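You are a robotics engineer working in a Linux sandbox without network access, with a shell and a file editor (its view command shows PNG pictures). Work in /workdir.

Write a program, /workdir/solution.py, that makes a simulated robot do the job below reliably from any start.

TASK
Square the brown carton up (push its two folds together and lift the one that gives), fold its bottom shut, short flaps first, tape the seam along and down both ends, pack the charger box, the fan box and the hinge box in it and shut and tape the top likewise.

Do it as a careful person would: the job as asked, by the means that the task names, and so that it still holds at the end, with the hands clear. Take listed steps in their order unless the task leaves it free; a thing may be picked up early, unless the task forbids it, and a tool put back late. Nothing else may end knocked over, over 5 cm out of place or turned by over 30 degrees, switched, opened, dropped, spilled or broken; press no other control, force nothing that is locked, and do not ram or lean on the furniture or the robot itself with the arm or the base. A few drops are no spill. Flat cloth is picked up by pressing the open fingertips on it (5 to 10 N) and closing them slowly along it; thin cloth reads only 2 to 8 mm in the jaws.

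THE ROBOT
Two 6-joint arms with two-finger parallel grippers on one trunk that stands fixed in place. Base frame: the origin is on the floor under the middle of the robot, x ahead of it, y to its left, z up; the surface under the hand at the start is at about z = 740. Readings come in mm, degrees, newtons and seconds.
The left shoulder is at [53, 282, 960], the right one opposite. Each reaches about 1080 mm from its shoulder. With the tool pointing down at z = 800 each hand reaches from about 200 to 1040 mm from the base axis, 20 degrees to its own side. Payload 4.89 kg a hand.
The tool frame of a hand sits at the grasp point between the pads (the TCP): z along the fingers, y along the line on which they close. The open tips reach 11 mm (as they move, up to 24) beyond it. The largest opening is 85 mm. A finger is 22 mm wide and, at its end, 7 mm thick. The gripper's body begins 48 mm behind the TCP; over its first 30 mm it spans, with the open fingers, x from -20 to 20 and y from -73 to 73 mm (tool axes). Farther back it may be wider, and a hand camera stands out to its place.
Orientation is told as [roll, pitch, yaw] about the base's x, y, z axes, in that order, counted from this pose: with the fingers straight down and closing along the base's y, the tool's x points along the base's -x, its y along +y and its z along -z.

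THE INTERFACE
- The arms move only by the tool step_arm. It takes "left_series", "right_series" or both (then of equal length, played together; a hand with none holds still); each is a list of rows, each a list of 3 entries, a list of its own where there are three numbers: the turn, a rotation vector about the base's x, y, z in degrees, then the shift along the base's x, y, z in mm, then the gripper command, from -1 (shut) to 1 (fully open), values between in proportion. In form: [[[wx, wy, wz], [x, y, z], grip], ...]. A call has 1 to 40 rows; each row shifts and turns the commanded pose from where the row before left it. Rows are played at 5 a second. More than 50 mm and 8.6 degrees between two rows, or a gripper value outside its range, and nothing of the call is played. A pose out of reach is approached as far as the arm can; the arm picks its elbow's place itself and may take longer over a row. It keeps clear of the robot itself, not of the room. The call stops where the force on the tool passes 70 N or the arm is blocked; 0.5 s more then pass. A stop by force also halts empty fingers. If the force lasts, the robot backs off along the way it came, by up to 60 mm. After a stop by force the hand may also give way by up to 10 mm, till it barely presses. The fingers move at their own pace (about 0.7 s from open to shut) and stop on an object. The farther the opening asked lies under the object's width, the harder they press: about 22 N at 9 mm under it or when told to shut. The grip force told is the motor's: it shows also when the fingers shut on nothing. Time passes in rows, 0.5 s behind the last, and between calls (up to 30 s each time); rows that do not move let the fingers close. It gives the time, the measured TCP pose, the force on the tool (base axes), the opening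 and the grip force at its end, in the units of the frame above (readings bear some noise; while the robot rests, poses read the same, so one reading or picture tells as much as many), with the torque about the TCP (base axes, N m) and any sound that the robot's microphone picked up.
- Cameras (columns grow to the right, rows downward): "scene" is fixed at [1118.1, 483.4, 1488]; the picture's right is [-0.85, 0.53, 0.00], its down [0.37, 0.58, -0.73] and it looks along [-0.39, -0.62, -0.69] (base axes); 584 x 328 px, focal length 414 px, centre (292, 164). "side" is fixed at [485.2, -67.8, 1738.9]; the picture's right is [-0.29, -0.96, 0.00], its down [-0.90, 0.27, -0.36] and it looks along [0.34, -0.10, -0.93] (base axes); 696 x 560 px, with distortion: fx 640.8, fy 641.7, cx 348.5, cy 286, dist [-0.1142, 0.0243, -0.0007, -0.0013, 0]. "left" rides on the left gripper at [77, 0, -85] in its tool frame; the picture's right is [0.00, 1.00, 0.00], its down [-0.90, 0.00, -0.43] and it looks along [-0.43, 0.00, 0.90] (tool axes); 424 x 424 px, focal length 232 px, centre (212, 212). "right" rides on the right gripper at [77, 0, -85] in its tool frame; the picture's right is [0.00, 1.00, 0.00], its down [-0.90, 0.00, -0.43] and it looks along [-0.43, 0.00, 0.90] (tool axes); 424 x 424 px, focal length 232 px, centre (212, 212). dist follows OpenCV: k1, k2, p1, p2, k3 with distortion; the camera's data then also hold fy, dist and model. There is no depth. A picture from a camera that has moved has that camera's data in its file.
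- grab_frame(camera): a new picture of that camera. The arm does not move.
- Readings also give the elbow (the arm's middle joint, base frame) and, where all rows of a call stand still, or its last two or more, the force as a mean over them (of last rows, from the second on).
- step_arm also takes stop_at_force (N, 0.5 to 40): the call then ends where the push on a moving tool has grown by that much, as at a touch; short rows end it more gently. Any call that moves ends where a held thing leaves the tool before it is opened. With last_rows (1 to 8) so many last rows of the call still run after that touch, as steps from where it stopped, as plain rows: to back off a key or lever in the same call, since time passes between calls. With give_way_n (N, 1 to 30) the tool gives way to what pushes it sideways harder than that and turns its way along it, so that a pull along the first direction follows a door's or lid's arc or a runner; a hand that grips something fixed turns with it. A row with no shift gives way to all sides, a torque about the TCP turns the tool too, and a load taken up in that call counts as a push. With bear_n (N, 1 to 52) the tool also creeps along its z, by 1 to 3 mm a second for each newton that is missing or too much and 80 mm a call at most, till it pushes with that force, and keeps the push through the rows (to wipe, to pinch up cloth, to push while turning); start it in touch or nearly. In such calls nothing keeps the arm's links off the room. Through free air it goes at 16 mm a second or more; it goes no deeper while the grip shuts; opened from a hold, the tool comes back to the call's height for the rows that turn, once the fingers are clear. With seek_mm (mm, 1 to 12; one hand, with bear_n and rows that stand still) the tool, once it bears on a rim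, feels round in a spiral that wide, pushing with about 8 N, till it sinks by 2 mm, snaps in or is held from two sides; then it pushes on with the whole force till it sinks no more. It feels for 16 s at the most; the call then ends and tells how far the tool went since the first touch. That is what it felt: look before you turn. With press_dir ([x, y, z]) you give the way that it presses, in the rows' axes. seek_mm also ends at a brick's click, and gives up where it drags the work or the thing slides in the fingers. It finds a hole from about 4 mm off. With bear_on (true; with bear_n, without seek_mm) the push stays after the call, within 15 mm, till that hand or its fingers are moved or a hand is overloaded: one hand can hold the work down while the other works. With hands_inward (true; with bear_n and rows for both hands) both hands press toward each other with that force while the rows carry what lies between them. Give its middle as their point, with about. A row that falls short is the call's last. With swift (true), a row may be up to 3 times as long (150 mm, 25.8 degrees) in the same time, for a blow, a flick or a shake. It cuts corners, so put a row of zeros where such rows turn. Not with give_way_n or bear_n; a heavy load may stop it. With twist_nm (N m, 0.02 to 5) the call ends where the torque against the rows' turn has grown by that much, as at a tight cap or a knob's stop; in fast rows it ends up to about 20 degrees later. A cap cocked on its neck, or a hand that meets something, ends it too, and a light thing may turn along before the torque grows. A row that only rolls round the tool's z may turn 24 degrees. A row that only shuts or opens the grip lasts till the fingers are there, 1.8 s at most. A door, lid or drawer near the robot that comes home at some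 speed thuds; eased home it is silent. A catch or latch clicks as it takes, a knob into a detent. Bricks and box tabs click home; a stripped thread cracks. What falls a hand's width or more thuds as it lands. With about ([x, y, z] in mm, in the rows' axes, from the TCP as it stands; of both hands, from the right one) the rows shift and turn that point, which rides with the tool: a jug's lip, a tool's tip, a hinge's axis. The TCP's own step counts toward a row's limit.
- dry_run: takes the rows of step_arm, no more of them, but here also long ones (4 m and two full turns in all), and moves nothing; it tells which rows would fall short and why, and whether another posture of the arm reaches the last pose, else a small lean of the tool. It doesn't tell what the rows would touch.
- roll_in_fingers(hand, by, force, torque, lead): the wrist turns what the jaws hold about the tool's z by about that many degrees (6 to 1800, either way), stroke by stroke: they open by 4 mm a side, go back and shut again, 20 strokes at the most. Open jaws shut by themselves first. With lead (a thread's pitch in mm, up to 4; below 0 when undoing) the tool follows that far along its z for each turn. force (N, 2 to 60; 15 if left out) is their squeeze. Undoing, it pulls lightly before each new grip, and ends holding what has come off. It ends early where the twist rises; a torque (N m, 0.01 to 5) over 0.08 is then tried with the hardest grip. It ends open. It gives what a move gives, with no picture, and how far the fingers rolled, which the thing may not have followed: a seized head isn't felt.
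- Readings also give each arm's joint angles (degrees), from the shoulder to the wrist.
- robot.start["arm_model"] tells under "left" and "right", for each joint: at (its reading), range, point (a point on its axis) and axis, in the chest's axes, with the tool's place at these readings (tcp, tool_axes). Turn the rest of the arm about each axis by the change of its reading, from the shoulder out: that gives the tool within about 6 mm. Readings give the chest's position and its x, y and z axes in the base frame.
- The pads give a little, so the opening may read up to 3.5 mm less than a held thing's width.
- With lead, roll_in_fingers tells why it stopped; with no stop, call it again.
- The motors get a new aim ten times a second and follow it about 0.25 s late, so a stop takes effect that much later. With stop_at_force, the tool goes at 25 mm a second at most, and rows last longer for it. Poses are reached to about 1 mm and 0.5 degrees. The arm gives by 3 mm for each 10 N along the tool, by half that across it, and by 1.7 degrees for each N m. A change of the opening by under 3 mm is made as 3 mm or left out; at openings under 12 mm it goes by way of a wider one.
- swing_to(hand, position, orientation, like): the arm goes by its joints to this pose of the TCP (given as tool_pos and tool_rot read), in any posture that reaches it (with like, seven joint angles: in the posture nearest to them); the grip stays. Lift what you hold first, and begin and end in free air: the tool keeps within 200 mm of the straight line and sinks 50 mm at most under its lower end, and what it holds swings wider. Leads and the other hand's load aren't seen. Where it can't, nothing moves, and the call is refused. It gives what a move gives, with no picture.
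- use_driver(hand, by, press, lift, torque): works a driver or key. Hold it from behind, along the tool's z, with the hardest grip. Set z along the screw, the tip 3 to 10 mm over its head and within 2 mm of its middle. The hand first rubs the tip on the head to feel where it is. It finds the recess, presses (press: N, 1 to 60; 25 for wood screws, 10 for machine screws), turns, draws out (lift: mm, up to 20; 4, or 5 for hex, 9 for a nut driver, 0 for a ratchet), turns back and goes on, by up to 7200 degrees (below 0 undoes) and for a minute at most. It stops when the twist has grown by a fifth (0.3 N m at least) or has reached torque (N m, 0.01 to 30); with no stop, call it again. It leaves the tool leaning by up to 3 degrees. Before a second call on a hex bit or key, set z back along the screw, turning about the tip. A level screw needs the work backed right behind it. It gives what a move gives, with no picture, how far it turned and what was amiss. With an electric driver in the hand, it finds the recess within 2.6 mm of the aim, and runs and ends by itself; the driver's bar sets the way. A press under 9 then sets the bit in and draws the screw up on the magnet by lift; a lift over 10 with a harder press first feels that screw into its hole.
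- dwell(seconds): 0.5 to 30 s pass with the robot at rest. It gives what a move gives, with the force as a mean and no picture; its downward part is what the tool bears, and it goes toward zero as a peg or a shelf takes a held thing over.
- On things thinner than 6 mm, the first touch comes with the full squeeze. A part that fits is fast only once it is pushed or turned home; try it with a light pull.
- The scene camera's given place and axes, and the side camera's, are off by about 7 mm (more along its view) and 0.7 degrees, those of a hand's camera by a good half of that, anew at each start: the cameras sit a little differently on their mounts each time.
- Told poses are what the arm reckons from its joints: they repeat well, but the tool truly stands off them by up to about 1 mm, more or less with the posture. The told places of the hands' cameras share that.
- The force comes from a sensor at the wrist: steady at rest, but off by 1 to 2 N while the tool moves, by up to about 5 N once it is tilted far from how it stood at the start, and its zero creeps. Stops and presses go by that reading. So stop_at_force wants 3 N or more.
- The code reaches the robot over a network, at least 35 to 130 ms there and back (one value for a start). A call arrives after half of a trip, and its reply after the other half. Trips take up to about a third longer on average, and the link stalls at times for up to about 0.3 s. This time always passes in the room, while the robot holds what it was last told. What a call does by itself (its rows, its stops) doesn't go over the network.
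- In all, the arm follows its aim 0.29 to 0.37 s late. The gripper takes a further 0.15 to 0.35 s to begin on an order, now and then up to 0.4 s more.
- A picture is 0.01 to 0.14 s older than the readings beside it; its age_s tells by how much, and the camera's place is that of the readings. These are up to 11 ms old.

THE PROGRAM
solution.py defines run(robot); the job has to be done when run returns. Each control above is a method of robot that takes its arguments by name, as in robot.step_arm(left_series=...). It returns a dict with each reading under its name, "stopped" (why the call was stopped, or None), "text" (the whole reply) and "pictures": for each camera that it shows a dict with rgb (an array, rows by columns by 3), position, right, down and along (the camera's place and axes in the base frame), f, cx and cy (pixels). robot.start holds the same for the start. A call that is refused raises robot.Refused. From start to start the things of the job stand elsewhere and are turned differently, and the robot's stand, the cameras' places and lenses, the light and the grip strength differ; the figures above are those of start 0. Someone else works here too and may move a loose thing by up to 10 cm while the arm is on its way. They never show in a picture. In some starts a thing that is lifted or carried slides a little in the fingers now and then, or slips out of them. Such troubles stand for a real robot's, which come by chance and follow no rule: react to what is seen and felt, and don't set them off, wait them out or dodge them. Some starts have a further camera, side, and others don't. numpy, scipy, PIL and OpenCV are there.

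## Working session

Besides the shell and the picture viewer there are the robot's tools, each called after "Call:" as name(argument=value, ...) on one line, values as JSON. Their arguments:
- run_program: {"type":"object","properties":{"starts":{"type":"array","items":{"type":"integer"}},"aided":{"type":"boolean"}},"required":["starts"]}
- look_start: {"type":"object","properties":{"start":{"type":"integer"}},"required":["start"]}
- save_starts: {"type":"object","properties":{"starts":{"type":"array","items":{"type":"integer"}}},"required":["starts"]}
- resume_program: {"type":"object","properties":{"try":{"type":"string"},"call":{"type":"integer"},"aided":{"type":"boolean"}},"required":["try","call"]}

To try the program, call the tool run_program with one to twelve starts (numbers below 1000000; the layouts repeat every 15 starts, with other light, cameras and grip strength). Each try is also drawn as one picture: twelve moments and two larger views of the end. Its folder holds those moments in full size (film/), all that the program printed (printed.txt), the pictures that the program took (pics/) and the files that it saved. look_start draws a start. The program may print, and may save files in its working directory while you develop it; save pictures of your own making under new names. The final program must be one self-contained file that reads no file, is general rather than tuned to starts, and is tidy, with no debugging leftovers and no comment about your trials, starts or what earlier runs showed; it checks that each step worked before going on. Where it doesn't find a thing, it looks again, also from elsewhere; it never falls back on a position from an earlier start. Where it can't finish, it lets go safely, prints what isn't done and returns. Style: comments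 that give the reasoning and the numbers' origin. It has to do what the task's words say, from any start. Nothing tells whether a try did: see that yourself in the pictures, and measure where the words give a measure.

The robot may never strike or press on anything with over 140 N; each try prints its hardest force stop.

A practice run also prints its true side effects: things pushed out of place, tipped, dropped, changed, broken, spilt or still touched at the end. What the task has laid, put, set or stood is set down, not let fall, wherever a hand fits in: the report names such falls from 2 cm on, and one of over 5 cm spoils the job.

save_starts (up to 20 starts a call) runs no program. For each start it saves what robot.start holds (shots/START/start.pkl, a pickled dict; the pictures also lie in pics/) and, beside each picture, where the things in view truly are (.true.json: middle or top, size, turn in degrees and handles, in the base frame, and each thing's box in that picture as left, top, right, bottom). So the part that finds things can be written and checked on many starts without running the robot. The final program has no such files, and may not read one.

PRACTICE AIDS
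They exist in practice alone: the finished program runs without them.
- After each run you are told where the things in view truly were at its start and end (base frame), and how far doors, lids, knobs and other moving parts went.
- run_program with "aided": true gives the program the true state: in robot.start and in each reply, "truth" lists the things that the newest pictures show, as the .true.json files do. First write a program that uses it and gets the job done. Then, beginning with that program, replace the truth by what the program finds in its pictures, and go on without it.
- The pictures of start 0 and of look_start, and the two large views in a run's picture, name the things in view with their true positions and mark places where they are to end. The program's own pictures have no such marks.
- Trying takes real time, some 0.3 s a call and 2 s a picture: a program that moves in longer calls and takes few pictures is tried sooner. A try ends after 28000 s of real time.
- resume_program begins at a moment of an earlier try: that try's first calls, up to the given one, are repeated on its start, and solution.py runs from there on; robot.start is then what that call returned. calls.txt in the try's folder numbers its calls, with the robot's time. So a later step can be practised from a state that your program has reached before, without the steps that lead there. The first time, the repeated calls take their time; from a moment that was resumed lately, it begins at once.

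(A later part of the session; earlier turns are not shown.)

```bash
cd /workdir && cat src/f_poses.py src/g_bench.py src/h_square.py
```

```text
# ---------------------------------------------------------------- poses at the carton
# Each takes `middle`, the middle of the carton's walls with x along it (pointing to the robot's right) and y across
# it (away from the robot).

CLASP_GAP = 60.0


def clasping(hand, middle, pitch, half):
    """Two spread fingertips on an end wall, `half` from the middle, pitched about the carton's length.

    At pitch 0 they point down, below 0 away from the robot.  Leaning in by 25 degrees keeps the body of
    the gripper off the flaps.
    """
    inward = X if hand == 'left' else -X
    axes = tool_axes(tilted(tilted(-Z, -Y, pitch), inward, 25), -inward)
    return middle @ Pose.placing(vec(-11, 0, tip_length(CLASP_GAP)), -inward * half, axes)


def folding(middle, hinge, axes, angle, radius, gap=SHUT):
    """A fingertip on the outer face of the flap at `hinge`, bent in by `angle`, at `radius` from its crease.

    Of an open hand it is the finger on the flap's side.
    """
    outward = np.sign(hinge[0]) * X if abs(hinge[0]) > LONG / 2 else np.sign(hinge[1]) * Y
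    face = tilted(outward, Z, angle)
    aside, thick = (np.sign(axes[:, 1] @ outward) * (gap / 2 + 3.5), 3.5) if gap else (0, 7)
    stand_off = BOARD / 2 + 11 * abs(axes[:, 0] @ face) + thick * abs(axes[:, 1] @ face)
    tip = hinge + tilted(Z, -outward, angle) * radius + face * stand_off
    return middle @ Pose.placing(vec(0, aside, tip_length(gap)), tip, axes)


def short_flap(hand, middle, angle, radius):
    """The left hand, shut, leans well out; the right one is open, so that it comes to rest on both short flaps."""
    if hand == 'left':
        return folding(middle, vec(-HALF_LONG + BOARD / 2, -20, SHORT_HINGE), tool_axes(tilted(-Z, X, 38), -X), angle, radius)
    return folding(middle, vec(HALF_LONG - BOARD / 2, -32, SHORT_HINGE), tool_axes(-Z, -Y), angle, radius, OPEN)


def tucking(hand, middle, angle):
    """A shut hand on its short flap.  Half way it leans out, off the other hand; deep in it stands upright, off the crease."""
    outward = -X if hand == 'left' else X
    axes = tool_axes(tilted(-Z, -outward, np.interp(angle, (0, 70, 110, 150), (0, 18, 18, 4))), outward)
    return folding(middle, outward * (HALF_LONG - BOARD / 2) + SHORT_HINGE * Z, axes, angle, np.interp(angle, (0, 90), (60, 52)))


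def long_flap(hand, middle, angle, radius):
    """The left hand takes the far flap and the right one the near flap, each leaning away from the other."""
    if hand == 'left':
        away = unit(Y - X)
        return folding(middle, vec(0, HALF_WIDE - BOARD / 2, LONG_HINGE), tool_axes(tilted(-Z, -away, 45), away), angle, radius)
    return folding(middle, vec(0, -HALF_WIDE + BOARD / 2, LONG_HINGE), tool_axes(tilted(-Z, Y, 20), -Y), angle, radius)


HOLD_GAP = 66.0


def holding_down(middle):
    """The left hand with a finger on each long flap, leaning out of the gun's way.  Farther left, the roller's push would tip the carton."""
    return middle @ Pose.placing(vec(11, 0, tip_length(HOLD_GAP)), vec(-20, 0, RIM), tool_axes(tilted(-Z, X, 30), -X))


def gun_in_hand(slant=47.0, ahead=35.0, up=3.0):
    """The gun's frame in the tool's: its length is `slant` off the fingers, which hold it at (ahead, 0, up)."""
    length = tilted(Z, X, slant)
    return Pose.placing(vec(ahead, 0, up), np.zeros(3), np.column_stack([length, -Y, np.cross(length, -Y)]))


def on_handle(gun):
    """The right hand on the gun that lies on the bench.

    Where the forearm would come near the room's wall, or the wrist's roll to its end, the hand is
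    turned a little off the handle; the jaws bring the gun round as they shut.
    """
    poses = [Pose(gun.at((35, 0, GUN_MIDDLE + 3)), turn(Z, gun.yaw + off) @ gun_in_hand().R.T)
             for off in (0, -5, 5, -10, 10, -15, 15, -20, 20)]
    poses = [pose for pose in poses if reaches('right', pose, backed_off(pose))]
    if not poses:
        raise Trouble('the tape gun is out of reach')
    return max(poses, key=lambda pose: min(-725, forearm_end(pose)[1]))


def backed_off(pose):
    return pose + (50 * Z - 70 * pose.R[:, 2])


def rolling(middle, held, point, rise):
    """The roller's middle at a point by the seam, with the handle `rise` degrees up from the left."""
    length, side = -tilted(-X, Z, rise), tilted(Z, X, rise)
    gun = Pose.placing(ROLLER, point, np.column_stack([length, side, np.cross(length, side)]))
    return middle @ gun @ held.inverse()


def on_box(foot, size, side=1):
    """The upright right hand across a box, with the tips 9 mm over its foot and the camera toward `side` of its length."""
    return foot @ Pose(vec(0, 0, 9 + tip_length(size[1])), tool_axes(-Z, side * X))


def dragging(point, lean=45):
    """The left hand's shut tips on a far point.  Leaning away from the shoulder gains 150 mm of reach."""
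    away = unit((point - SHOULDER * (1, -1, 1)) * (1, 1, 0))
    return Pose.placing(vec(-11, 0, tip_length(SHUT)), point, tool_axes(tilted(-Z, away, lean), Z))


# ---------------------------------------------------------------- the job

HIGH = 1045.0                       # at this height the fingertips clear the carton on its flaps, 994 high
PARKED = {'left': Pose(vec(600, 130, HIGH), tool_axes(-Z, -X)), 'right': Pose(vec(600, -500, HIGH), tool_axes(-Z, -X))}
SURE = {'brown': 0.8, 'red': 0.68, 'white': 0.8, 'blue': 0.6, 'yellow': 0.6}     # least agreement of a true find
TRIES = 3


class Bench:
    """What the robot knows of the bench and how it finds out."""

    def __init__(self, robot):
        self.robot, self.arms = robot, Arms(robot)
        self.lens = {}              # hand: (shift, colour cast) of its camera
        self.boxes = {}             # name: pose, of the boxes that lie on the bench
        self.carton = self.gun = self.last_view = None
        self.stance = None          # None while the carton is flat
        self.row = None             # y of the row in which the boxes lie at first
        self.edge = self.back = None    # x of the bench's front edge and of the leaflet that stands behind the work

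    def picture(self, hand):
        return self.robot.grab_frame(camera=hand)['pictures'][hand]

    def look(self, hand, pose=None, **other):
        """A picture from the hand as it stands, or from `pose` while the other hand goes where `other` says."""
        if pose is not None:
            self.arms.travel(**{hand: pose}, **other)
        self.arms.settle(*([hand, *other] if pose is not None else []))
        self.last_view = View(self.picture(hand), *self.lens[hand])
        return self.last_view

    def rise(self, *hands):
        """Takes the hands straight up to the height at which they can travel."""
        low = {hand: Z * (HIGH - self.arms.aim[hand].p[2]) for hand in hands if self.arms.aim[hand].p[2] < HIGH - 5}
        if low:
            self.arms.shift(**low)

    def find(self, name, shape, hand, poses, view=None, **limits):
        """Searches the view at hand and then those from one pose after the other."""
        for pose in ([None] if view else []) + [pose for pose in poses if reaches(hand, pose)]:
            found, agreement = search_bench(view if pose is None else self.look(hand, pose), shape, **limits)
            if agreement > SURE[shape.colour]:
                return found
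        raise Trouble(f'the {name} is not to be seen')

    def close_in(self, name, shape, pose, hover):
        """Takes the right hand to hover(pose) and looks, again and again till the thing is where it was expected."""
        for _ in range(TRIES + 1):
            view = self.look('right', hover(pose))
            expected, pose = pose, self.find(name, shape, 'right', self.overviews(pose.p[1]), view)
            if np.linalg.norm(pose.p - expected.p) < 12 and abs(wrap(pose.yaw - expected.yaw, shape.period)) < 8:
                return Pose.level(*pose.p[:2], expected.yaw + wrap(pose.yaw - expected.yaw, shape.period))
        raise Trouble(f'the {name} does not keep its place')

    def overviews(self, y):
        return [watching(vec(x, y + aside, TABLE), 520, 19) for x, aside in ((765, 0), (765, 110), (765, -90), (860, 0), (680, 0))]

    def find_flat(self, view=None):
        self.carton = self.find('flat carton', FLAT, 'right', self.overviews(-340), view, yaws=range(-140, -39, 10))

    def find_box(self, name, view=None):
        self.boxes[name] = self.find(name, box_shape(name, BOX_SIZE[name]), 'left', self.overviews(20), view)

    def survey(self):
        """Calibrates both hand cameras and finds all the things from above."""
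        poses = {'left': self.overviews(20)[0], 'right': self.overviews(-430)[0]}
        self.arms.settle(*HANDS)
        self.arms.travel(**poses)
        self.arms.settle(*HANDS)
        views = {}
        for hand in HANDS:
            picture = self.picture(hand)
            self.lens[hand] = camera_shift([picture, self.robot.start['pictures'][hand]]), View(picture).cast
            views[hand] = View(picture, *self.lens[hand])
        self.edge = step_along_x(views['right'], (545, -600), (720, -150))
        self.back = step_along_x(views['right'], (self.edge + 320, -450), (self.edge + 480, -150))
        self.find_flat(views['right'])
        self.gun = self.find('tape gun', GUN, 'right', self.overviews(-560), views['right'])
        for name in BOX_SIZE:
            self.find_box(name, views['left'])
        self.row = np.mean([box.p[1] for box in self.boxes.values()])

    def obstacles(self):
        """Points round everything on the bench that the carton must not be put on."""
        points = [outline_points(pose, -BOX_SIZE[name][:2] / 2, BOX_SIZE[name][:2] / 2) for name, pose in self.boxes.items()]
        points += [outline_points(self.gun, (-56, -11), (250, 11)), outline_points(self.gun, (85, -30), (175, 80))]
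        return np.vstack(points + [np.linspace((self.back, -500, TABLE), (self.back, -60, TABLE), 45)])

    def middle(self):
        return self.carton + self.stance.depth * Z

    def see_carton(self, *stances, held=False):
        """Looks at the carton from above and takes the stance that agrees best; gives the skew.

        The left hand gets out of the way unless it holds the flaps.
        """
        self.rise(*HANDS[held:])
        top = self.carton.p + (stances[0].depth + stances[0].height - 40) * Z
        for distance, slant, yaw in ((340, 14, 0), (400, 24, 20), (400, 5, 0)):
            view = self.look('right', watching(top, distance, slant, yaw + 35 * held), **({} if held else {'left': PARKED['left']}))
            fits = [(*fit_carton(view, stance, self.carton), stance) for stance in stances]
            pose, skew, agreement, stance = max(fits, key=lambda fit: fit[2])
            if agreement > SURE['brown']:
                self.carton, self.stance = pose, stance
                return skew
        raise Trouble('the carton is not as it should be')


class Squaring(Bench):
    """From the flat carton to a square tube that lies with the bottom's flaps toward the robot."""

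    def turning_spot(self):
        """Where the carton is tipped: both arms reach all through the quarter turn at x 725 to 760 and yaw -80."""
        points = self.obstacles()
        spots = [Pose.level(np.clip(self.edge + 105, 725, 760), y, -80) for y in range(-250, -331, -10)]
        return max(spots, key=lambda spot: min(20, clearance(points, spot, (-HALF_LONG, -135), (HALF_LONG, 135)),
                                               clearance(points, spot, (-165, -45), (165, 45))))

    def opening_room(self, flat, points, goal):
        """The least clearance for opening the flat carton where it lies, and how far along it the tube is to go."""
        slide = float(np.clip(flat.local(goal.p)[0] - LONG / 2, 0, 130))
        return min(clearance(points, flat, (0, -ON_FLAPS), (LONG + WIDE, ON_FLAPS)) + 10,
                   clearance(points, flat, (-32, -20), (LONG + WIDE + 36, 20)),                 # the two fingers
                   clearance(points, flat, (slide - 45, -ON_FLAPS), (LONG, ON_FLAPS))), slide   # the overbent wall

    def opening_place(self):
        """The best pose for the flat carton that it can be slid to without pushing anything."""
        points, goal, flat = self.obstacles(), self.turning_spot(), self.carton

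        def cost(place):
            room, slide = self.opening_room(place, points, goal)
            tube = place.at((slide + LONG / 2, 0, 0))
            return (8 * max(0, 12 - room) + 1.5 * abs(place.yaw + 80) + 0.5 * abs(tube[0] - goal.p[0] - 10)
                    + 0.5 * abs(tube[1] - goal.p[1]) + 0.05 * np.linalg.norm(place.p - flat.p))

        def pushes(place):
            gaps = [clearance(points, pose, (0, -ON_FLAPS), (LONG + WIDE, ON_FLAPS)) for pose in self.sliding(flat, place)]
            return max(0, min(gaps[0], 4) - min(gaps))

        places = [Pose.level(x, y, yaw) for x in np.arange(self.edge + 70, 801, 10) for y in range(-260, -19, 10)
                  for yaw in range(-92, -67, 4)]
        best = min(sorted(places, key=cost)[:150], key=lambda place: cost(place) + 8 * pushes(place))
        return flat if cost(flat) < cost(best) + 15 else best

    @staticmethod
    def sliding(start, goal):
        """The flat carton's poses on its way, with its middle on a straight line."""
        middle = vec((LONG + WIDE) / 2, 0, 0)
        return [Pose.placing(middle, point, turn(Z, yaw))
                for point, yaw in zip(np.linspace(start.at(middle), goal.at(middle), 9), np.linspace(start.yaw, goal.yaw, 9))]

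    @staticmethod
    def upright_finger(hand, flat, along, height, tilt=0.0):
        """Shut fingers with the edge of their tips that faces the carton at (along, 0, height) of the flat carton."""
        outward = -X if hand == 'left' else X
        axes = turn(Y, -tilt) @ tool_axes(tilted(-Z, Y, 15), outward)
        return flat @ Pose.placing(vec(-11, 0, tip_length(SHUT)), vec(along, 0, height), axes)

    def slide_flat(self, goal):
        """Drags the flat carton under two fingertips: their rubber holds it better than the bench does."""
        def fingers(flat, height):
            return {hand: self.upright_finger(hand, flat, along, height) for hand, along in zip(HANDS, (85, 290))}

        arms = self.arms
        arms.gap = dict.fromkeys(HANDS, SHUT)
        arms.travel(**fingers(self.carton, 75))
        arms.move(**fingers(self.carton, 18))
        arms.move(**fingers(self.carton, 18), still=6, bear_n=6, press_dir=[0, 0, -1])
        grips = {hand: self.carton.inverse() @ arms.aim[hand] for hand in HANDS}
        arms.move(**{hand: [pose @ grips[hand] for pose in self.sliding(self.carton, goal)] for hand in HANDS},
                  step=12, swing=3, bear_n=6, press_dir=[0, 0, -1])
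        arms.shift(left=60 * Z, right=60 * Z)
        self.carton = goal

    def lay_out(self):
        """Leaves the flat carton, freshly seen, where both of its folds are free and within reach."""
        for _ in range(TRIES):
            goal = self.opening_place()
            moved = goal is not self.carton
            if moved:
                self.slide_flat(goal)
            self.rise('left')
            over = watching(self.carton.at((LONG / 2 + WIDE / 2, 0, 0)), 330, 10, self.carton.yaw + 90)
            self.find_flat(self.look('right', over, left=PARKED['left']))
            if np.linalg.norm(self.carton.p - goal.p) < 10 and abs(self.carton.yaw - goal.yaw) < 4:
                return

    def open_tube(self):
        """Pushes the folds together against a finger set on the bench, and lifts the right one as it gives."""
        arms, flat = self.arms, self.carton
        slide = self.opening_room(flat, self.obstacles(), self.turning_spot())[1]
        arms.gap = dict.fromkeys(HANDS, SHUT)
        start = {'left': self.upright_finger('left', flat, -9, 0), 'right': self.upright_finger('right', flat, LONG + WIDE + 13, 0)}
        arms.travel(**{hand: start[hand] + 70 * Z for hand in HANDS})
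        arms.move(**{hand: start[hand] + 20 * Z for hand in HANDS})
        floor = {}
        for hand in HANDS:
            arms.move(**{hand: start[hand] + 7 * Z}, touch=5)
            if not arms.move(**{hand: start[hand] - 8 * Z}, step=2, touch=4) or arms.aim[hand].p[2] > start[hand].p[2] + 5.5:
                raise Trouble('a finger did not come down on the bench beside the fold')
            floor[hand] = arms.aim[hand].p[2] - start[hand].p[2]
        arms.shift(right=1.5 * Z)
        if not arms.shift(right=-45 * flat.R[:, 0], step=3, touch=8):
            raise Trouble('the flat carton is not between the fingers')
        flat = flat - 9 * flat.R[:, 0]

        # The right fold swings about the crease of the long wall that lies on the bench.  Until it is well up the
        # finger aims inside that arc, and so presses hard enough to lift it by friction.
        def on_fold(frame, angle, squeeze=0.0):
            c, s = cos_sin(angle)
            return self.upright_finger('right', frame, LONG + WIDE * c - squeeze, floor['right'] + WIDE * s - 3.5)

        def stop(frame, tilt):
            return self.upright_finger('left', frame, 0, floor['left'] + 22 * cos_sin(tilt)[1], tilt)

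        arms.move(right=self.upright_finger('right', flat, LONG + WIDE - 25, floor['right'] + 13.5), step=2)
        course = [(flat + share * slide * flat.R[:, 0], angle, squeeze, tilt) for angle, squeeze, tilt, share in
                  ((15, 16, 0, 0), (25, 9, 0, 0), (40, 4, 0, 0), (55, 1, 5, 0.3), (70, 0, 12, 0.7), (80, 0, 18, 1))]
        arms.move(left=[stop(frame, tilt) for frame, _, _, tilt in course],
                  right=[on_fold(frame, angle, squeeze) for frame, angle, squeeze, _ in course], step=10, swing=4)
        flat = course[-1][0]
        arms.move(right=[on_fold(flat, angle) for angle in (65, 50, 35, 25)] + [on_fold(flat, 15, -2)], step=20)
        along = flat.R[:, 0]
        arms.move(left=[arms.aim['left'] + (20 * Z - 8 * along), arms.aim['left'] + (150 * Z - 18 * along)],
                  right=[arms.aim['right'], arms.aim['right'] + (30 * Z + 25 * along)])
        self.carton = flat + LONG / 2 * along
        self.overbend(flat)

    def overbend(self, flat):
        """A crease keeps 0.6 of its deepest bend, so the walls go over to their stop at 135 degrees to stay square.

        Meanwhile the left hand, in the mouth of the tube, pins the lowest flap to the bench.
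        """
        arms, across = self.arms, flat.R[:, 1]
        arms.gap['left'] = 40
        axes = tool_axes(tilted(-Z, Y, 45), -Y)
        pin = flat @ Pose.placing(vec(11, 0, tip_length(40)), vec(130, -112, BOARD), axes)
        arms.travel(left=pin + (150 * Z - 70 * across))
        arms.move(left=[pin + (20 * Z - 40 * across), pin + 7 * Z])
        if not arms.move(left=pin - 8 * Z, step=2, touch=6) or arms.aim['left'].p[2] > pin.p[2] + 5:
            raise Trouble('the tube has not opened')
        arms.shift(left=-4 * Z)

        def on_wall(angle):
            c, s = cos_sin(angle)
            radius, face = np.interp(angle, (75, 110), (146, 130)), BOARD * (angle > 75)
            return self.upright_finger('right', flat, LONG + radius * c + face * s, radius * s - face * c + 2.5)

        arms.move(right=[on_wall(angle) for angle in range(15, 126, 10)], step=20)
        arms.move(right=[on_wall(angle) for angle in (130, 135, 140)], step=2, touch=4)
        arms.note(self.robot.dwell(seconds=10))
        arms.move(right=[on_wall(angle) for angle in range(125, 64, -10)], step=20)
        arms.move(left=[arms.aim['left'] + 10 * Z, arms.aim['left'] + (40 * Z - 70 * across)],
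                  right=[arms.aim['right'] + 25 * flat.R[:, 0], arms.aim['right'] + (60 * Z + 40 * flat.R[:, 0])])

    def square_up(self):
        self.lay_out()
        self.open_tube()
        skew = self.see_carton(Stance(False, (False, False)))
        if abs(skew) > 16:
            raise Trouble('the tube is not square')
```

```bash
cd /workdir && cat src/i_turn.py src/j_fold.py src/k_tape.py
```

```text
class Turning(Squaring):
    """Tips and carries the carton between both hands, which press on its end walls."""

    def clasp_move(self, course, **options):
        """Moves both hands through (middle, pitch, half) triples."""
        return self.arms.move(**{hand: [clasping(hand, *point) for point in course] for hand in HANDS}, **options)

    def come_to_clasp(self, pitch):
        middle = self.middle()
        self.arms.gap = dict.fromkeys(HANDS, CLASP_GAP)
        self.arms.travel(**{hand: clasping(hand, middle + (HIGH - middle.p[2] - 25) * Z, -20, 165) for hand in HANDS})
        self.clasp_move([(middle + 70 * Z, (pitch - 20) / 2, 160), (middle + 15 * Z, pitch, 140), (middle, pitch, 128)])

    def clasp(self, pitch):
        """Closes in till the walls are pressed with 7 to 12 N, some ten times the empty carton's weight."""
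        middle, arms = self.middle(), self.arms
        self.clasp_move([(middle, pitch, 126)])
        arms.settle(*HANDS)
        before = arms.force('right') - arms.force('left')
        for half in HALF_LONG - vec(3.5, 5, 6.5, 8):
            self.clasp_move([(middle, pitch, half)], step=6, still=2)
            if (arms.force('right') - arms.force('left') - before) @ middle.R[:, 0] / 2 > 7:
                return half
        raise Trouble('the carton is not between the hands')

    def set_down(self, goal, pitch, half):
        """Lowers the carton from 8 mm up till it touches, and loosens the hands."""
        self.carton = goal
        self.clasp_move([(self.middle() - 6 * Z, pitch, half)], step=2, touch=5)
        height = np.mean([self.arms.aim[hand].p[2] - clasping(hand, self.middle(), pitch, half).p[2] for hand in HANDS])
        self.clasp_move([(self.middle() + height * Z, pitch, 126)], step=6)

    def tip(self):
        """A quarter turn, the upper side away from the robot.  The arms allow pitches from -60 to 30."""
        half, start, goal, tipped = self.clasp(-60), self.carton, self.turning_spot(), self.stance.tipped()
        course = []
        for share in np.linspace(0, 1, 16):
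            c, s = cos_sin(90 * share)
            height = TABLE + self.stance.depth * c + tipped.depth * s + 8       # its lowest edge stays 8 mm up
            course.append((Pose.level(*(start.p + (goal.p - start.p) * share)[:2],
                                      start.yaw + (goal.yaw - start.yaw) * share, height), 90 * share - 60, half))
        self.clasp_move(course, step=20, swing=6.5)
        self.stance = tipped
        self.set_down(goal, 30, half)

    def carry(self, goal, lift):
        half, depth = self.clasp(-20), self.stance.depth
        course = [(Pose.level(*place), -20, half) for place in
                  np.linspace((*self.carton.p[:2], self.carton.yaw, TABLE + depth + lift), (*goal.p[:2], goal.yaw, TABLE + depth + lift), 8)]
        self.clasp_move(course + [(goal + (depth + 8) * Z, -20, half)], step=20, swing=6)
        self.set_down(goal, -20, half)

    def leave_clasp(self):
        middle = self.middle()
        self.clasp_move([(middle + 20 * Z, -20, 150), (middle + (HIGH - middle.p[2] - 25) * Z, -20, 165)])

    def working_spot(self):
        """Where the flaps are folded and taped.  The seam runs aslant, so that the gun gets down both ends."""
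        points, near = self.obstacles(), max(715, self.edge + 115)
        spots = [Pose.level(x, y, yaw) for x in np.arange(near, 786, 10) for y in range(-220, -281, -10) for yaw in (-38, -42, -46)]
        return max(spots, key=lambda spot: 6 * min(20, clearance(points, spot, (-HALF_LONG, -HALF_WIDE), (HALF_LONG, HALF_WIDE)))
                   - 0.5 * (spot.p[0] - near) - 0.5 * abs(spot.p[1] + 230) - abs(spot.yaw + 42))

    def tip_to(self, stance):
        """Tips the carton at the turning spot, and looks after each quarter turn, till it rests as wanted."""
        for _ in range(2 + TRIES):
            before, spot = self.stance, self.turning_spot()
            if before == stance:
                return
            if np.linalg.norm(self.carton.p - spot.p) > 60 or abs(self.carton.yaw - spot.yaw) > 15:
                self.come_to_clasp(-20)
                self.carry(spot, 45)
            else:
                self.come_to_clasp(-60)
            self.tip()
            self.leave_clasp()
            self.see_carton(self.stance, before)
        raise Trouble('the carton does not go over')

    def bring_to_work(self, lift):
        self.come_to_clasp(-20)
        self.carry(self.working_spot(), lift)
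        self.leave_clasp()
        self.see_carton(self.stance)

    def stand_bottom_up(self):
        self.tip_to(Stance(True, (False, False)))
        self.bring_to_work(45)

    def turn_over(self):
        self.tip_to(Stance(True, (True, False)))


class Folding(Turning):
    """Shuts the upper end of the standing carton.  A flap takes about 4 N, and springs half way back."""

    def come_beside(self, poses):
        """Brings hands from above to these poses, beside upright flaps."""
        arms = self.arms
        arms.shift(**{hand: Z * max(0, pose.p[2] + 50 - arms.aim[hand].p[2]) for hand, pose in poses.items()})
        arms.travel(**{hand: pose + 50 * Z for hand, pose in poses.items()})
        arms.move(**poses)

    def tuck_short_flaps(self):
        """In the empty tube they can be bent right in, and then stay level by themselves."""
        arms, middle = self.arms, self.middle()

        def tuck(angles, **options):
            return arms.move(**{hand: [tucking(hand, middle, angle) for angle in angles] for hand in HANDS}, **options)

        arms.gap = dict.fromkeys(HANDS, SHUT)
        self.come_beside({hand: tucking(hand, middle, -18) for hand in HANDS})
        tuck(range(0, 141, 10), step=10)
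        tuck((150, 160), step=4, touch=6)
        arms.note(self.robot.dwell(seconds=5))
        tuck(range(140, 59, -20), step=20)

    def hold_short_flaps(self):
        """Folds both at once, so that the pushes cancel; the right hand's two fingers end on one flap each."""
        arms, middle = self.arms, self.middle()
        arms.gap = {'left': SHUT, 'right': OPEN}
        self.come_beside({hand: short_flap(hand, middle, -15, 62) for hand in HANDS})
        # The left flap leads, and its finger slides toward the crease to make room.
        course = ((0, 63, 0), (22, 63, 20), (45, 63, 40), (70, 50, 50), (90, 35, 60), (92, 35, 78), (92, 35, 97))
        arms.move(left=[short_flap('left', middle, angle, radius) for angle, radius, _ in course],
                  right=[short_flap('right', middle, angle, 65) for _, _, angle in course], step=8)

    def bend_long_flaps(self, hands, angles, **options):
        return self.arms.move(**{hand: [long_flap(hand, self.middle(), angle, 58) for angle in angles] for hand in hands}, **options)

    def fold_long_flaps(self, *hands):
        self.arms.shift(**{hand: 90 * Z for hand in hands})
        self.arms.gap.update(dict.fromkeys(hands, SHUT))
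        self.come_beside({hand: long_flap(hand, self.middle(), -22, 62) for hand in hands})
        if self.bend_long_flaps(hands, range(-10, 51, 10), step=5, touch=14):
            raise Trouble('a long flap jams')
        self.bend_long_flaps(hands, (60, 70, 80, 92), step=8)

    def keep_pressing(self, pose):
        """The left hand bears down at this pose, and goes on doing so whatever the right one does."""
        self.arms.move(left=pose - 2 * Z, still=8, bear_n=15, press_dir=[0, 0, -1], bear_on=True)

    def hold_down(self):
        """Lets the long flaps spring half way back; then the left hand comes down on both."""
        arms, hold = self.arms, holding_down(self.middle())
        self.bend_long_flaps(HANDS, (75, 60, 45), step=15)
        arms.shift(left=50 * Z, right=Z * (HIGH - arms.aim['right'].p[2]))
        arms.gap['left'] = HOLD_GAP
        arms.travel(left=hold + 75 * Z, right=PARKED['right'])
        arms.move(left=hold + 3 * Z, step=8)
        self.keep_pressing(hold)
        self.see_carton(self.stance.with_top(True), held=True)

    def fold_bottom(self):
        self.tuck_short_flaps()
        self.fold_long_flaps(*HANDS)
        self.hold_down()

    def fold_top(self):
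        self.hold_short_flaps()
        for hand in HANDS:
            self.fold_long_flaps(hand)
        self.hold_down()


STAGE = vec(650, -425, 1165)        # here the hand can swing the gun right round
TAIL = 58.0                         # how far down the ends the roller goes


def roller_push(normal):
    """The tape sticks from about 4.5 N on.  An end wall gets little more, so as not to tip the carton."""
    return 6.5 + 3.5 * normal[2]


def give(tool, point, force):
    """How far a point in tool axes gives to a force on it: 0.25 mm for each N and 1.7 degrees for each N m, as the task says."""
    lever = tool.R @ point
    return 0.25 * force + np.cross(np.radians(1.7) * np.cross(lever / 1000, force), lever)


class Taping(Folding):
    """Works the tape gun with the right hand while the left one holds the flaps down."""

    def see_gun_in_hand(self):
        """The gun sinks between the pads till its handle meets the palm, so its pose is taken from its hub's outline."""
        view = self.look('right')
        found, agreement = view.fit(view.likenesses('red')[0], lambda k: [(view.tool @ gun_in_hand(*k)).at(HUB)], (44, 35, 2), (2, 3, 2))
        print('   in hand', found, agreement)
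        if agreement < 0.85 or not 16 < self.arms.opening('right') < 27:
            raise Slipped('the tape gun is not in the hand')
        return gun_in_hand(*found)

    def take_gun(self):
        arms = self.arms
        arms.gap['right'] = 65
        self.rise('right')
        grasp = on_handle(self.close_in('tape gun', GUN, self.gun, lambda gun: backed_off(on_handle(gun))))
        arms.move(right=[grasp - 70 * grasp.R[:, 2], grasp], step=15)
        arms.grip(SHUT)
        self.gun = grasp @ gun_in_hand() - GUN_MIDDLE * Z
        arms.move(right=grasp + 60 * Z, step=10)
        arms.move(right=[grasp + 200 * Z, Pose(STAGE, grasp.R)], step=30)

    def put_gun_back(self):
        arms = self.arms
        arms.travel(right=Pose(STAGE, on_handle(self.gun).R))
        lying = (self.gun + GUN_MIDDLE * Z) @ self.see_gun_in_hand().inverse()
        arms.move(right=[lying + 200 * Z, lying + 14 * Z], step=30)
        arms.move(right=lying - 8 * Z, step=2, touch=4)
        arms.grip(65)
        arms.move(right=[arms.aim['right'] - 70 * lying.R[:, 2], backed_off(arms.aim['right'])], step=25)

    def lay_tape(self):
        """One strip: up the right end, along the seam and down the left end."""
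        arms, middle = self.arms, self.middle()
        rises, idle = (17, 60, 105), []
        for rise in rises:          # what the sensor reads with the gun in free air depends on its tilt
            arms.travel(right=Pose(STAGE, rolling(middle, gun_in_hand(), Z, rise).R))
            arms.settle()
            idle.append(arms.force('right'))
        held, error = self.see_gun_in_hand(), 6 * X

        def roll(*touches):
            poses = [rolling(middle, held, point + ROLLER_RADIUS * normal + error, rise) for point, normal, rise in touches]
            arms.move(right=[pose - give(pose, held.at(ROLLER), middle.R @ normal * roller_push(normal))
                             for pose, (_, normal, _) in zip(poses, touches)], step=8, swing=4, still=3)

        def press(point, normal, rise):
            """Rolls on to a point of the card, and corrects the carton's place till the roller presses as it should."""
            for _ in range(8):
                roll((point, normal, rise))
                outward = middle.R @ normal
                free = [np.interp(rise, rises, part) for part in np.transpose(idle)]
                excess = (arms.force('right') - free) @ outward - roller_push(normal)
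                print('   press', point, rise, round(excess, 1), error)
                if abs(excess) < roller_push(normal) / 7:
                    return
                error[:] += normal * np.clip(excess * give(arms.aim['right'], held.at(ROLLER), outward) @ outward, -4, 4)
            raise Trouble('the roller does not find the carton')

        def round_edge(side, angles, rises):
            roll(*[(vec(side * HALF_LONG, 0, RIM), tilted(side * X, Z, angle), rise) for angle, rise in zip(angles, rises)])

        arms.travel(right=rolling(middle, held, vec(HALF_LONG + 28, 0, RIM + 60), 105))
        arms.move(right=rolling(middle, held, vec(HALF_LONG + 26, 0, RIM - TAIL), 105), step=25)
        for depth in (TAIL, 20):
            press(vec(HALF_LONG, 0, RIM - depth), X, 105)
        round_edge(1, (0, 30, 60, 90), (105, 105, 100, 92))
        for along in (90, 55):
            press(vec(along, 0, RIM), Z, 85)
        self.make_way()
        for along, rise in ((55, 85), (10, 85), (-40, 70), (-100, 40)):
            press(vec(along, 0, RIM), Z, rise)
        round_edge(-1, (90, 60, 30, 0), (33, 27, 21, 17))
        for depth in (10, 35, TAIL):
            press(vec(-HALF_LONG, 0, RIM - depth), -X, 17)
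        # Drawn off, the strip parts at the blade.
        arms.move(right=[rolling(middle, held, vec(-150, 0, RIM - TAIL), 25), rolling(middle, held, vec(-220, 0, RIM - 30), 60)], step=15, swing=6)
        clear = rolling(middle, held, vec(-200, -130, RIM + 60), 75)
        arms.move(right=[clear, Pose(STAGE, clear.R)], step=35)

    def make_way(self):
        """A third of the seam keeps the flaps down, so the left hand can go to the far one's crease."""
        arms, middle = self.arms, self.middle()
        aside = long_flap('left', middle, 90, 18)
        arms.shift(left=35 * Z)
        arms.gap['left'] = SHUT
        arms.travel(left=aside + 35 * Z + 15 * middle.R[:, 1])
        arms.move(left=aside + 3 * Z, step=10)
        self.keep_pressing(aside)

    def seam_is_taped(self):
        """The tape is a much stronger orange than the card: it has about 0.5 less in log blue/green."""
        self.see_carton(self.stance)
        view = self.last_view
        seam, beside = (view.sample(view.chroma[..., 1], view.pixels(self.middle().at([(along, across, RIM) for along in range(-100, 101, 10)])))
                        for across in (0, 50))
        return np.mean(seam < np.median(beside) - 0.15) > 0.8

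    def tape(self):
        self.take_gun()
        self.lay_tape()
        self.arms.shift(left=40 * Z + 15 * self.middle().R[:, 1])
        self.rise('left')
        self.arms.travel(left=PARKED['left'])
        self.put_gun_back()
        if not self.seam_is_taped():
            raise Trouble('there is no tape on the seam')
```

```bash
cd /workdir && cat src/l_pack.py src/z_run.py dev/hook.py dev/build.py tmp/x.py dev/v.py; nproc; free -g
```

```text
OVER_FLAPS = TABLE + RIM + ON_FLAPS + 48    # height of the TCP at which a held box clears the open flaps by 15 mm
FLOOR = 2 * BOARD + 0.7                     # from the bench to the top of the bottom's short flaps


class Packing(Taping):
    """Stacks the boxes in the middle of the carton: only there does the gripper, 143 mm wide, fit in."""

    def grasp_for(self, box, size):
        """The right hand on a box, with its camera turned away from the carton; None if that is out of reach."""
        def room(grasp):
            around = grasp.at([(x, y, 0) for x, y in ((100, 18), (100, -18), (-60, 0), (20, 74), (20, -74), (-20, 74), (-20, -74))])
            return clearance(around, self.carton, (-HALF_LONG, -HALF_WIDE), (HALF_LONG, HALF_WIDE))

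        grasps = [grasp for grasp in (on_box(box, size, side) for side in (1, -1))
                  if reaches('right', grasp, self.over(grasp)) and room(grasp) > 8]
        return min(grasps, key=lambda grasp: abs(joints_for('right', grasp)[5]), default=None)

    @staticmethod
    def over(pose, height=OVER_FLAPS):
        return Pose(vec(*pose.p[:2], height), pose.R)

    def crossing(self, name, goal):
        """The other boxes that this one would run into on its straight way to the goal."""
        box, half = self.boxes[name], BOX_SIZE[name][:2] / 2
        return [other for other, pose in self.boxes.items() if other != name and
                min(clearance(outline_points(pose, -BOX_SIZE[other][:2] / 2, BOX_SIZE[other][:2] / 2), Pose(point, box.R), -half, half)
                    for point in np.linspace(box.p, goal.p, 20)[2:]) < 4]

    def drag_near(self, name, inmost=False):
        """Draws a box along the row into the right hand's reach, under a fingertip of the left one."""
        arms, box, size = self.arms, self.boxes[name], BOX_SIZE[name]
        goals = [Pose.level(x, self.row + aside, box.yaw) for aside in (-15, 5, -35) for x in np.arange(820, self.edge + 65, -10)]
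        goals = [goal for goal in goals if self.grasp_for(goal, size) and self.grasp_for(goal + (20 * X + 15 * Y), size)]
        if not goals:
            raise Trouble(f'there is no place to take the {name} from')
        goal = min(goals, key=lambda goal: 1000 * len(self.crossing(name, goal)) + goal.p[0] * (1 if inmost else -1))
        for other in [] if inmost else self.crossing(name, goal):
            return self.drag_near(other, inmost=True)
        fingers = [dragging(box.at((0, 0, size[2])) - back * unit(box.p * (1, 1, 0) - (60, 420, 0))) for back in (0, 8, 16)]
        finger = next((pose for pose in fingers if reaches('left', pose, pose + 25 * Z)), fingers[-1])
        arms.gap['left'] = SHUT
        arms.travel(left=finger + (150 * Z - 100 * finger.R[:, 2]), right=PARKED['right'])
        arms.move(left=[finger + (45 * Z - 25 * finger.R[:, 2]), finger + 9 * Z], step=30)
        if arms.move(left=finger - 7 * Z, step=2, touch=4):
            arms.shift(left=goal.p - box.p - Z, step=10, bear_n=5, press_dir=[0, 0, -1])
        arms.shift(left=40 * Z)
        self.rise('left')
        self.find_box(name)

    def take_box(self, name):
        """Ends with the box in the right hand, above the height of the flaps."""
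        arms, size = self.arms, BOX_SIZE[name]
        for _ in range(2 * TRIES):
            grasp = self.grasp_for(self.boxes[name], size)
            if grasp is None:
                self.drag_near(name)
                continue
            arms.gap['right'] = min(OPEN, size[1] + 26)
            self.rise(*HANDS)
            expected = self.boxes[name]
            view = self.look('right', self.over(grasp), left=PARKED['left'] + 100 * Y)
            self.boxes[name], agreement = fit_on_bench(view, box_shape(name, size), expected)
            print('   close look', self.boxes[name].p - expected.p, self.boxes[name].yaw - expected.yaw, agreement)
            if agreement < SURE[BOX_COLOUR[name]]:
                self.arms.travel(right=PARKED['right'])
                self.find_box(name)
                continue
            grasp = min((on_box(self.boxes[name], size, side) for side in (1, -1)), key=lambda pose: -pose.R[:, 0] @ grasp.R[:, 0])
            if np.linalg.norm(self.boxes[name].p - expected.p) > 15:
                continue
            arms.move(right=[self.over(grasp), grasp + (size[2] + 5) * Z])
            if not arms.move(right=grasp, step=5, touch=8):
                arms.grip(size[1] - 6)
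                if abs(arms.opening('right') - size[1]) < 4.5:
                    arms.holding = True
                    del self.boxes[name]
                    arms.move(right=[grasp + 30 * Z, self.over(grasp)], step=20)
                    return
                arms.grip(size[1] + 26)
            arms.move(right=self.over(grasp))
        raise Trouble(f'the {name} cannot be taken')

    def put_in(self, name, level):
        """Sets the held box down at this height over the bench, in the carton as it is seen just then."""
        arms, size = self.arms, BOX_SIZE[name]

        def place(side):            # 8 mm off the middle, since the camera stands 98 mm out
            return on_box(self.carton + self.carton.R @ vec(-8 * side, 0, level), size, side)

        side = min((1, -1), key=lambda side: abs(joints_for('right', place(side))[5]) if reaches('right', place(side)) else 999)
        for _ in range(TRIES):
            lookout = self.over(place(side), 1120) - 35 * side * self.carton.R[:, 0]
            view = self.look('right', lookout)
            view.hide((view.tool @ on_box(Pose(np.zeros(3), np.eye(3)), size).inverse()).at(cuboid(size * (-0.58, -0.58, 0), size * (0.58, 0.58, 1.1))))
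            carton, _, agreement = fit_carton(view, self.stance, self.carton)
            moved, self.carton = np.linalg.norm(carton.p - self.carton.p), carton
            if agreement < SURE['brown'] or moved > 20:
                continue
            arms.move(right=self.over(place(side)), step=35)
            if not arms.move(right=place(side) + 14 * Z, step=5, touch=9):
                touched = arms.move(right=place(side) - 8 * Z, step=2, touch=4)
                print('   placed at', arms.aim['right'].p[2] - place(side).p[2], touched)
                if touched:
                    arms.grip(size[1] + 10)
                    arms.move(right=self.over(arms.aim['right']), step=12)
                    return
            arms.move(right=self.over(arms.aim['right']), step=12)
        raise Trouble(f'the {name} does not go in')

    def pack(self):
        level = FLOOR
        for name, size in BOX_SIZE.items():
            self.take_box(name)
            self.put_in(name, level)
            level += size[2]
        self.see_carton(self.stance)

    def shut_top(self):
        self.bring_to_work(8)
        self.fold_top()


class Job(Packing):
    def steps(self):
        return [('the things are not found', self.survey), ('the carton is not squared up', self.square_up),
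                ('the bottom is not folded shut', self.stand_bottom_up), ('the bottom is not folded shut', self.fold_bottom),
                ('the bottom is not taped', self.tape), ('the carton is not turned over', self.turn_over),
                ('the boxes are not packed', self.pack), ('the top is not folded shut', self.shut_top),
                ('the top is not taped', self.tape)]


# ======== development harness (not part of the final program)
import pickle, base64, json, os, traceback
np.set_printoptions(precision=1, suppress=True, linewidth=200)
class Tap:
    def __init__(s, robot, n0): s.r=robot; s.all={}; s.n=n0; s.truth={}; s.t=robot.start.get('t',0); s.start=robot.start; s.Refused=robot.Refused
    def __getattr__(s, name):
        f=getattr(s.r,name)
        def call(**k):
            s.n+=1; o=f(**k); s.t=o.get('t',s.t)
            if name=='grab_frame':
                s.truth={t['name']:t for t in o.get('truth') or []}; s.all.update(s.truth); s.pic=o['pictures'][k['camera']]
            for l in o.get('text','').split('\n'):
                if l and not l.startswith(('t:','left_','right_','chest','stops so','left joints','right joints','stopped','truth','taken')) and len(l)<250: print(f'   #{s.n} >>',l)
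            if o.get('stopped') and 'as was asked' not in o['stopped']: print(f'   #{s.n} STOP',o['stopped'])
            if name=='step_arm' and TRACE: print(f"   #{s.n} t{s.t:.0f}",*[f"{h[0]}{vec(*o[h+'_tool_pos'])} F{vec(*o[h+'_ft_force'])} g{o[h+'_finger_gap']:.0f}" for h in HANDS if h+'_series' in k],'T' if o['stopped'] else '')
            return o
        return call
TRACE=False
def P(p): return 'None' if p is None else f'({p.p[0]:.0f},{p.p[1]:.0f},{p.yaw:.1f})'
def peek(job,tag='',cams=('scene',)):
    r=job.robot; T={}
    for c in cams:
        try: r.grab_frame(camera=c); T.update(r.truth)
        except r.Refused: pass
    s=''; t=T.get('brown carton')
    if t: s+=f"c{t['centre']} yaw{t['yaw']} tilt{t['tilt']} "
    for n,t in sorted(T.items()):
        if n.startswith('brown carton ') and 'now' in t: s+=''.join(w[0] if w!='back' else 'k' for w in n.split()[2:])+f"={t['now']:.0f} "
    print(f'  <{tag}> #{r.n} t{r.t:.0f}',s)
    return T
def spy(name,show):
    f=globals()[name]
    def g(*a,**k):
        out=f(*a,**k); print(f'   #{ROBOT.n} {name}',show(a,out)); return out
    globals()[name]=g
def truth_middle():
    T=ROBOT.truth; f,k=T.get('brown carton'),T.get('brown carton back wall')
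    return f"true {(vec(*f['centre'])+vec(*k['centre']))/2} yaw {f['yaw']} k{k.get('now')}" if f and k else f"true front {f['centre']} {f['yaw']}" if f else ''
spy('search_bench',lambda a,o:f'{a[1].colour} {P(o[0])} q{o[1]:.2f}')
spy('fit_carton',lambda a,o:f'{a[1]} {P(o[0])} skew{o[1]:.1f} q{o[2]:.2f} {truth_middle()}')
def save(job,name):
    d={k:v for k,v in job.__dict__.items() if k not in('robot','arms','last_view') and not callable(v)}
    def plain(v):
        if isinstance(v,Pose): return ('Pose',v.p,v.R)
        if isinstance(v,Stance): return ('Stance',v.standing,v.shut)
        return {k:plain(x) for k,x in v.items()} if isinstance(v,dict) else v
    pickle.dump(plain(dict(job=d,gap=job.arms.gap,aim=job.arms.aim,holding=job.arms.holding,n=job.robot.n)),open(f'state_{name}.pkl','wb'))
    print(f'== {name} #{job.robot.n} t{job.robot.t:.0f} carton {P(job.carton)}')
def restore(job,d):
    def rich(v):
        if isinstance(v,tuple) and isinstance(v[0],str): return globals()[v[0]](*v[1:])
        return {k:rich(x) for k,x in v.items()} if isinstance(v,dict) else v
    d=rich(d); job.__dict__.update(d['job']); job.arms.gap=d['gap']; job.arms.aim=d['aim']; job.robot.n=d['n']; job.arms.holding=d.get('holding',False)
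def run(robot):
    global ROBOT
    ROBOT=Tap(robot,0); job=Job(ROBOT); steps=job.steps(); first=0
    if STATE: restore(job,pickle.loads(base64.b64decode(STATE))); first=FIRST
    try:
        if 'experiment' in globals(): return experiment(job)
        for i,(what,step) in list(enumerate(steps))[first:LAST]:
            step(); save(job,str(i+1))
    except (Trouble,robot.Refused) as e:
        print('FAILED',type(e).__name__,e,f'#{ROBOT.n} t{ROBOT.t:.0f}',' < '.join(f'{f.name}:{f.lineno}' for f in traceback.extract_tb(e.__traceback__)[::-1][:5]))
def watch(*names,cams=('scene',),before=False):
    for n in names:
        def mk(f,n=n):
            def g(job,*a,**k):
                if before: peek(job,'pre '+n,cams)
                o=f(job,*a,**k); peek(job,n,cams); return o
            return g
        setattr(Job,n,mk(getattr(Job,n)))
def guntruth(job,tag):
    T=peek(job,tag,('scene','side','left','right')); t=T.get('red tape gun'); a=job.arms.pose('right')
    if t:
        hd=a.local(vec(*t['handles'][0])); u=a.local(vec(*t['centre']))-hd; psi=np.degrees(np.arctan2(u[0],u[2])); L=tilted(Z,X,psi)
        print('  gun true',vec(psi,-hd@L,-hd@np.cross(L,-Y)),'y',round(hd[1],1),u,job.arms.opening('right'))
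#!/usr/bin/env python3
"""build.py [--state runs/X/state_N.pkl] [--last N] [--trace] [--final] [extra.py]"""
import sys,glob,base64,re,pickle,py_compile
a=sys.argv[1:]; opt=lambda k,d=None:a[a.index(k)+1] if k in a else d
s=''.join(open(f).read() for f in sorted(glob.glob('/workdir/src/*.py')))
if '--final' not in a:
    s+=open('/workdir/dev/hook.py').read(); st=opt('--state')
    s+=f"STATE={base64.b64encode(open(st,'rb').read()) if st else None!r}\nFIRST={int(opt('--first',(re.findall(r'state_([0-9]+)',st) or [0])[0])) if st else 0}\nLAST={opt('--last',99)}\nTRACE={'--trace' in a}\n"
    if st: print('resume at call',pickle.load(open(st,'rb'))['n'])
    for f in a:
        if f.endswith('.py'): s+=open(f).read()
open('/workdir/solution.py','w').write(s); py_compile.compile('/workdir/solution.py',doraise=True); print('built',s.count('\n'),'lines')
Bench.row=33.
_i=Bench.__init__
def _n(s,r): _i(s,r); s.row=33.
Bench.__init__=_n
watch('put_in','drag_near','hold_short_flaps','fold_long_flaps','hold_down',cams=('scene','side'))
import json,glob,pickle,time
for f in sorted(glob.glob('/workdir/src/*.py')): exec(compile(open(f).read(),f,'exec'))
np.set_printoptions(precision=1,suppress=True,linewidth=200)
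def loadpic(name):
    d=json.load(open(name+'.json')); d['rgb']=cv2.imread(name+'.png')[:,:,::-1].copy(); return d
def toolof(pic):
    ax=np.column_stack([-np.array(pic['down']),pic['right'],pic['along']]); R=Rotation.from_matrix(ax@CAMERA_AXES.T).as_matrix()
    return Pose(vec(*pic['position'])-R@CAMERA_AT,R)
def truth(name):
    d=json.load(open(name+'.true.json'))
    return {t['name']:t for t in d} if isinstance(d,list) else d
def draw(view,pic,parts,sc=2,im=None,col=(0,255,0)):
    if im is None: im=cv2.resize((255*(pic['rgb'][:,:,::-1]/255.)**0.75).astype(np.uint8),None,fx=sc,fy=sc,interpolation=cv2.INTER_CUBIC)
    for p in parts: cv2.polylines(im,[cv2.convexHull(np.round(((view.pixels(p)+0.5)*sc-0.5).clip(-1e4,1e4)*16).astype(np.int32))],True,col,1,cv2.LINE_AA,shift=4)
    return im
def mont(ims,n,out='/workdir/tmp/a.png'):
    ims=list(ims)
    while len(ims)%n: ims.append(np.zeros_like(ims[0]))
    cv2.imwrite(out,np.vstack([np.hstack(ims[i:i+n]) for i in range(0,len(ims),n)]))
_cal={}
def cview(d,n):
    h=n[0]
    if (d,h) not in _cal:
        P=[loadpic(f'{d}/{h}{k}') for k in '01']; _cal[d,h]=(camera_shift(P),View(P[0]).cast)
    pic=loadpic(f'{d}/{n}'); sh,cast=_cal[d,h]; return View(pic,sh,cast),pic
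2
               total        used        free      shared  buff/cache   available
Mem:               3           0           3           0           0           3
Swap:              0           0           0
```

```bash
cd /workdir && cut -c1-220 runs/043_start3/printed.txt | sed -n 1,200p | grep -v "^   #[0-9]* t[0-9]" | head -70; tail -5 runs/043_start3/calls.txt | cut -c1-200; ls runs | tail -5; ls runs/043_start3
```

```text
   #173 fit_carton Stance(standing=False, shut=(False, True)) (726,-252,-78.7) skew0.0 q0.95 true [ 725.5 -251.5  818.5] yaw -80.0 k91.3
   #173 fit_carton Stance(standing=True, shut=(False, True)) (684,-268,-79.2) skew0.0 q0.81 true [ 725.5 -251.5  818.5] yaw -80.0 k91.3
   #186 fit_carton Stance(standing=True, shut=(True, False)) (727,-254,-79.8) skew0.0 q0.92 true [ 725.5 -251.5  792. ] yaw -80.0 k91.3
   #186 fit_carton Stance(standing=False, shut=(False, True)) (774,-243,-80.1) skew0.0 q0.75 true [ 725.5 -251.5  792. ] yaw -80.0 k91.3
== 6 #186 t398 carton (727,-254,-79.8)
   close look [-0.4 -3.5  0. ] -0.22214655346490275 0.959137473926353
   #196 fit_carton Stance(standing=True, shut=(True, False)) (727,-254,-78.6) skew0.0 q0.92 true [ 725.5 -251.5  792. ] yaw -80.0 k91.3
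   placed at 1.0750000000000455 True
  <put_in> #203 t438 c[801.0, -237.0, 792.0] yaw-80.0 tilt90 kbf=90 ktf=1 kw=91 fbf=90 ftf=1 lbf=91 ltf=0 lw=89 rbf=90 rtf=-0 rw=89 
   #212 search_bench blue (802,-1,146.4) q0.87
  <drag_near> #214 t461 c[801.0, -237.0, 792.0] yaw-80.0 tilt90 kbf=90 ktf=1 kw=91 fbf=90 ftf=1 ltf=0 lw=89 rbf=90 rtf=-0 rw=89 
   close look [-0.3 -3.5  0. ] -0.3289396595979497 0.8322246472041714
   #224 fit_carton Stance(standing=True, shut=(True, False)) (726,-254,-78.8) skew0.0 q0.82 true [ 725.5 -251.5  792. ] yaw -80.0 k91.3
   placed at 1.0400000000000773 True
  <put_in> #231 t494 c[801.0, -237.0, 792.0] yaw-80.0 tilt90 kbf=90 ktf=1 kw=91 fbf=90 ftf=1 lbf=90 ltf=0 lw=89 rbf=90 rtf=-0 rw=89 
   #235 >> left hand out of reach, approached as far as the arm can: row 12 (row 12: joint 6 at its end (1 is at the shoulder); short by 4.0 mm and 0.0 degrees)
   #240 search_bench yellow (897,28,25.5) q0.78
  <drag_near> #242 t518 c[801.0, -237.0, 792.0] yaw-80.0 tilt90 kbf=90 ktf=1 kw=91 fbf=90 ftf=1 ltf=0 lw=89 rbf=90 rtf=-0 rw=89 
   #251 search_bench yellow (802,-1,26.7) q0.79
  <drag_near> #253 t541 c[801.0, -237.0, 792.0] yaw-80.0 tilt90 kbf=90 ktf=1 kw=91 fbf=90 ftf=1 ltf=0 lw=89 rbf=90 rtf=-0 rw=89 
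   close look [-0.5 -4.   0. ] 0.17957019679870356 0.8590724966743788
   #263 fit_carton Stance(standing=True, shut=(True, False)) (727,-254,-78.5) skew0.0 q0.79 true [ 725.5 -251.5  792. ] yaw -80.0 k91.3
   #266 fit_carton Stance(standing=True, shut=(True, False)) (727,-254,-78.6) skew0.0 q0.80 true [ 725.5 -251.5  792. ] yaw -80.0 k91.3
   #269 fit_carton Stance(standing=True, shut=(True, False)) (727,-254,-78.5) skew0.0 q0.80 true [ 725.5 -251.5  792. ] yaw -80.0 k91.3
FAILED Trouble the hinge box does not go in #269 t564 put_in:1369 < g:1461 < pack:1375 < run:1453
265 561.9 s dwell
266 562.0 s grab_frame
267 563.0 s step_arm
268 564.1 s dwell
269 564.2 s grab_frame
039_start3
040_start3
041_start3
042_start3
043_start3
calls.txt
film
film.png
pics
printed.txt
solution.py
state_6.pkl
```

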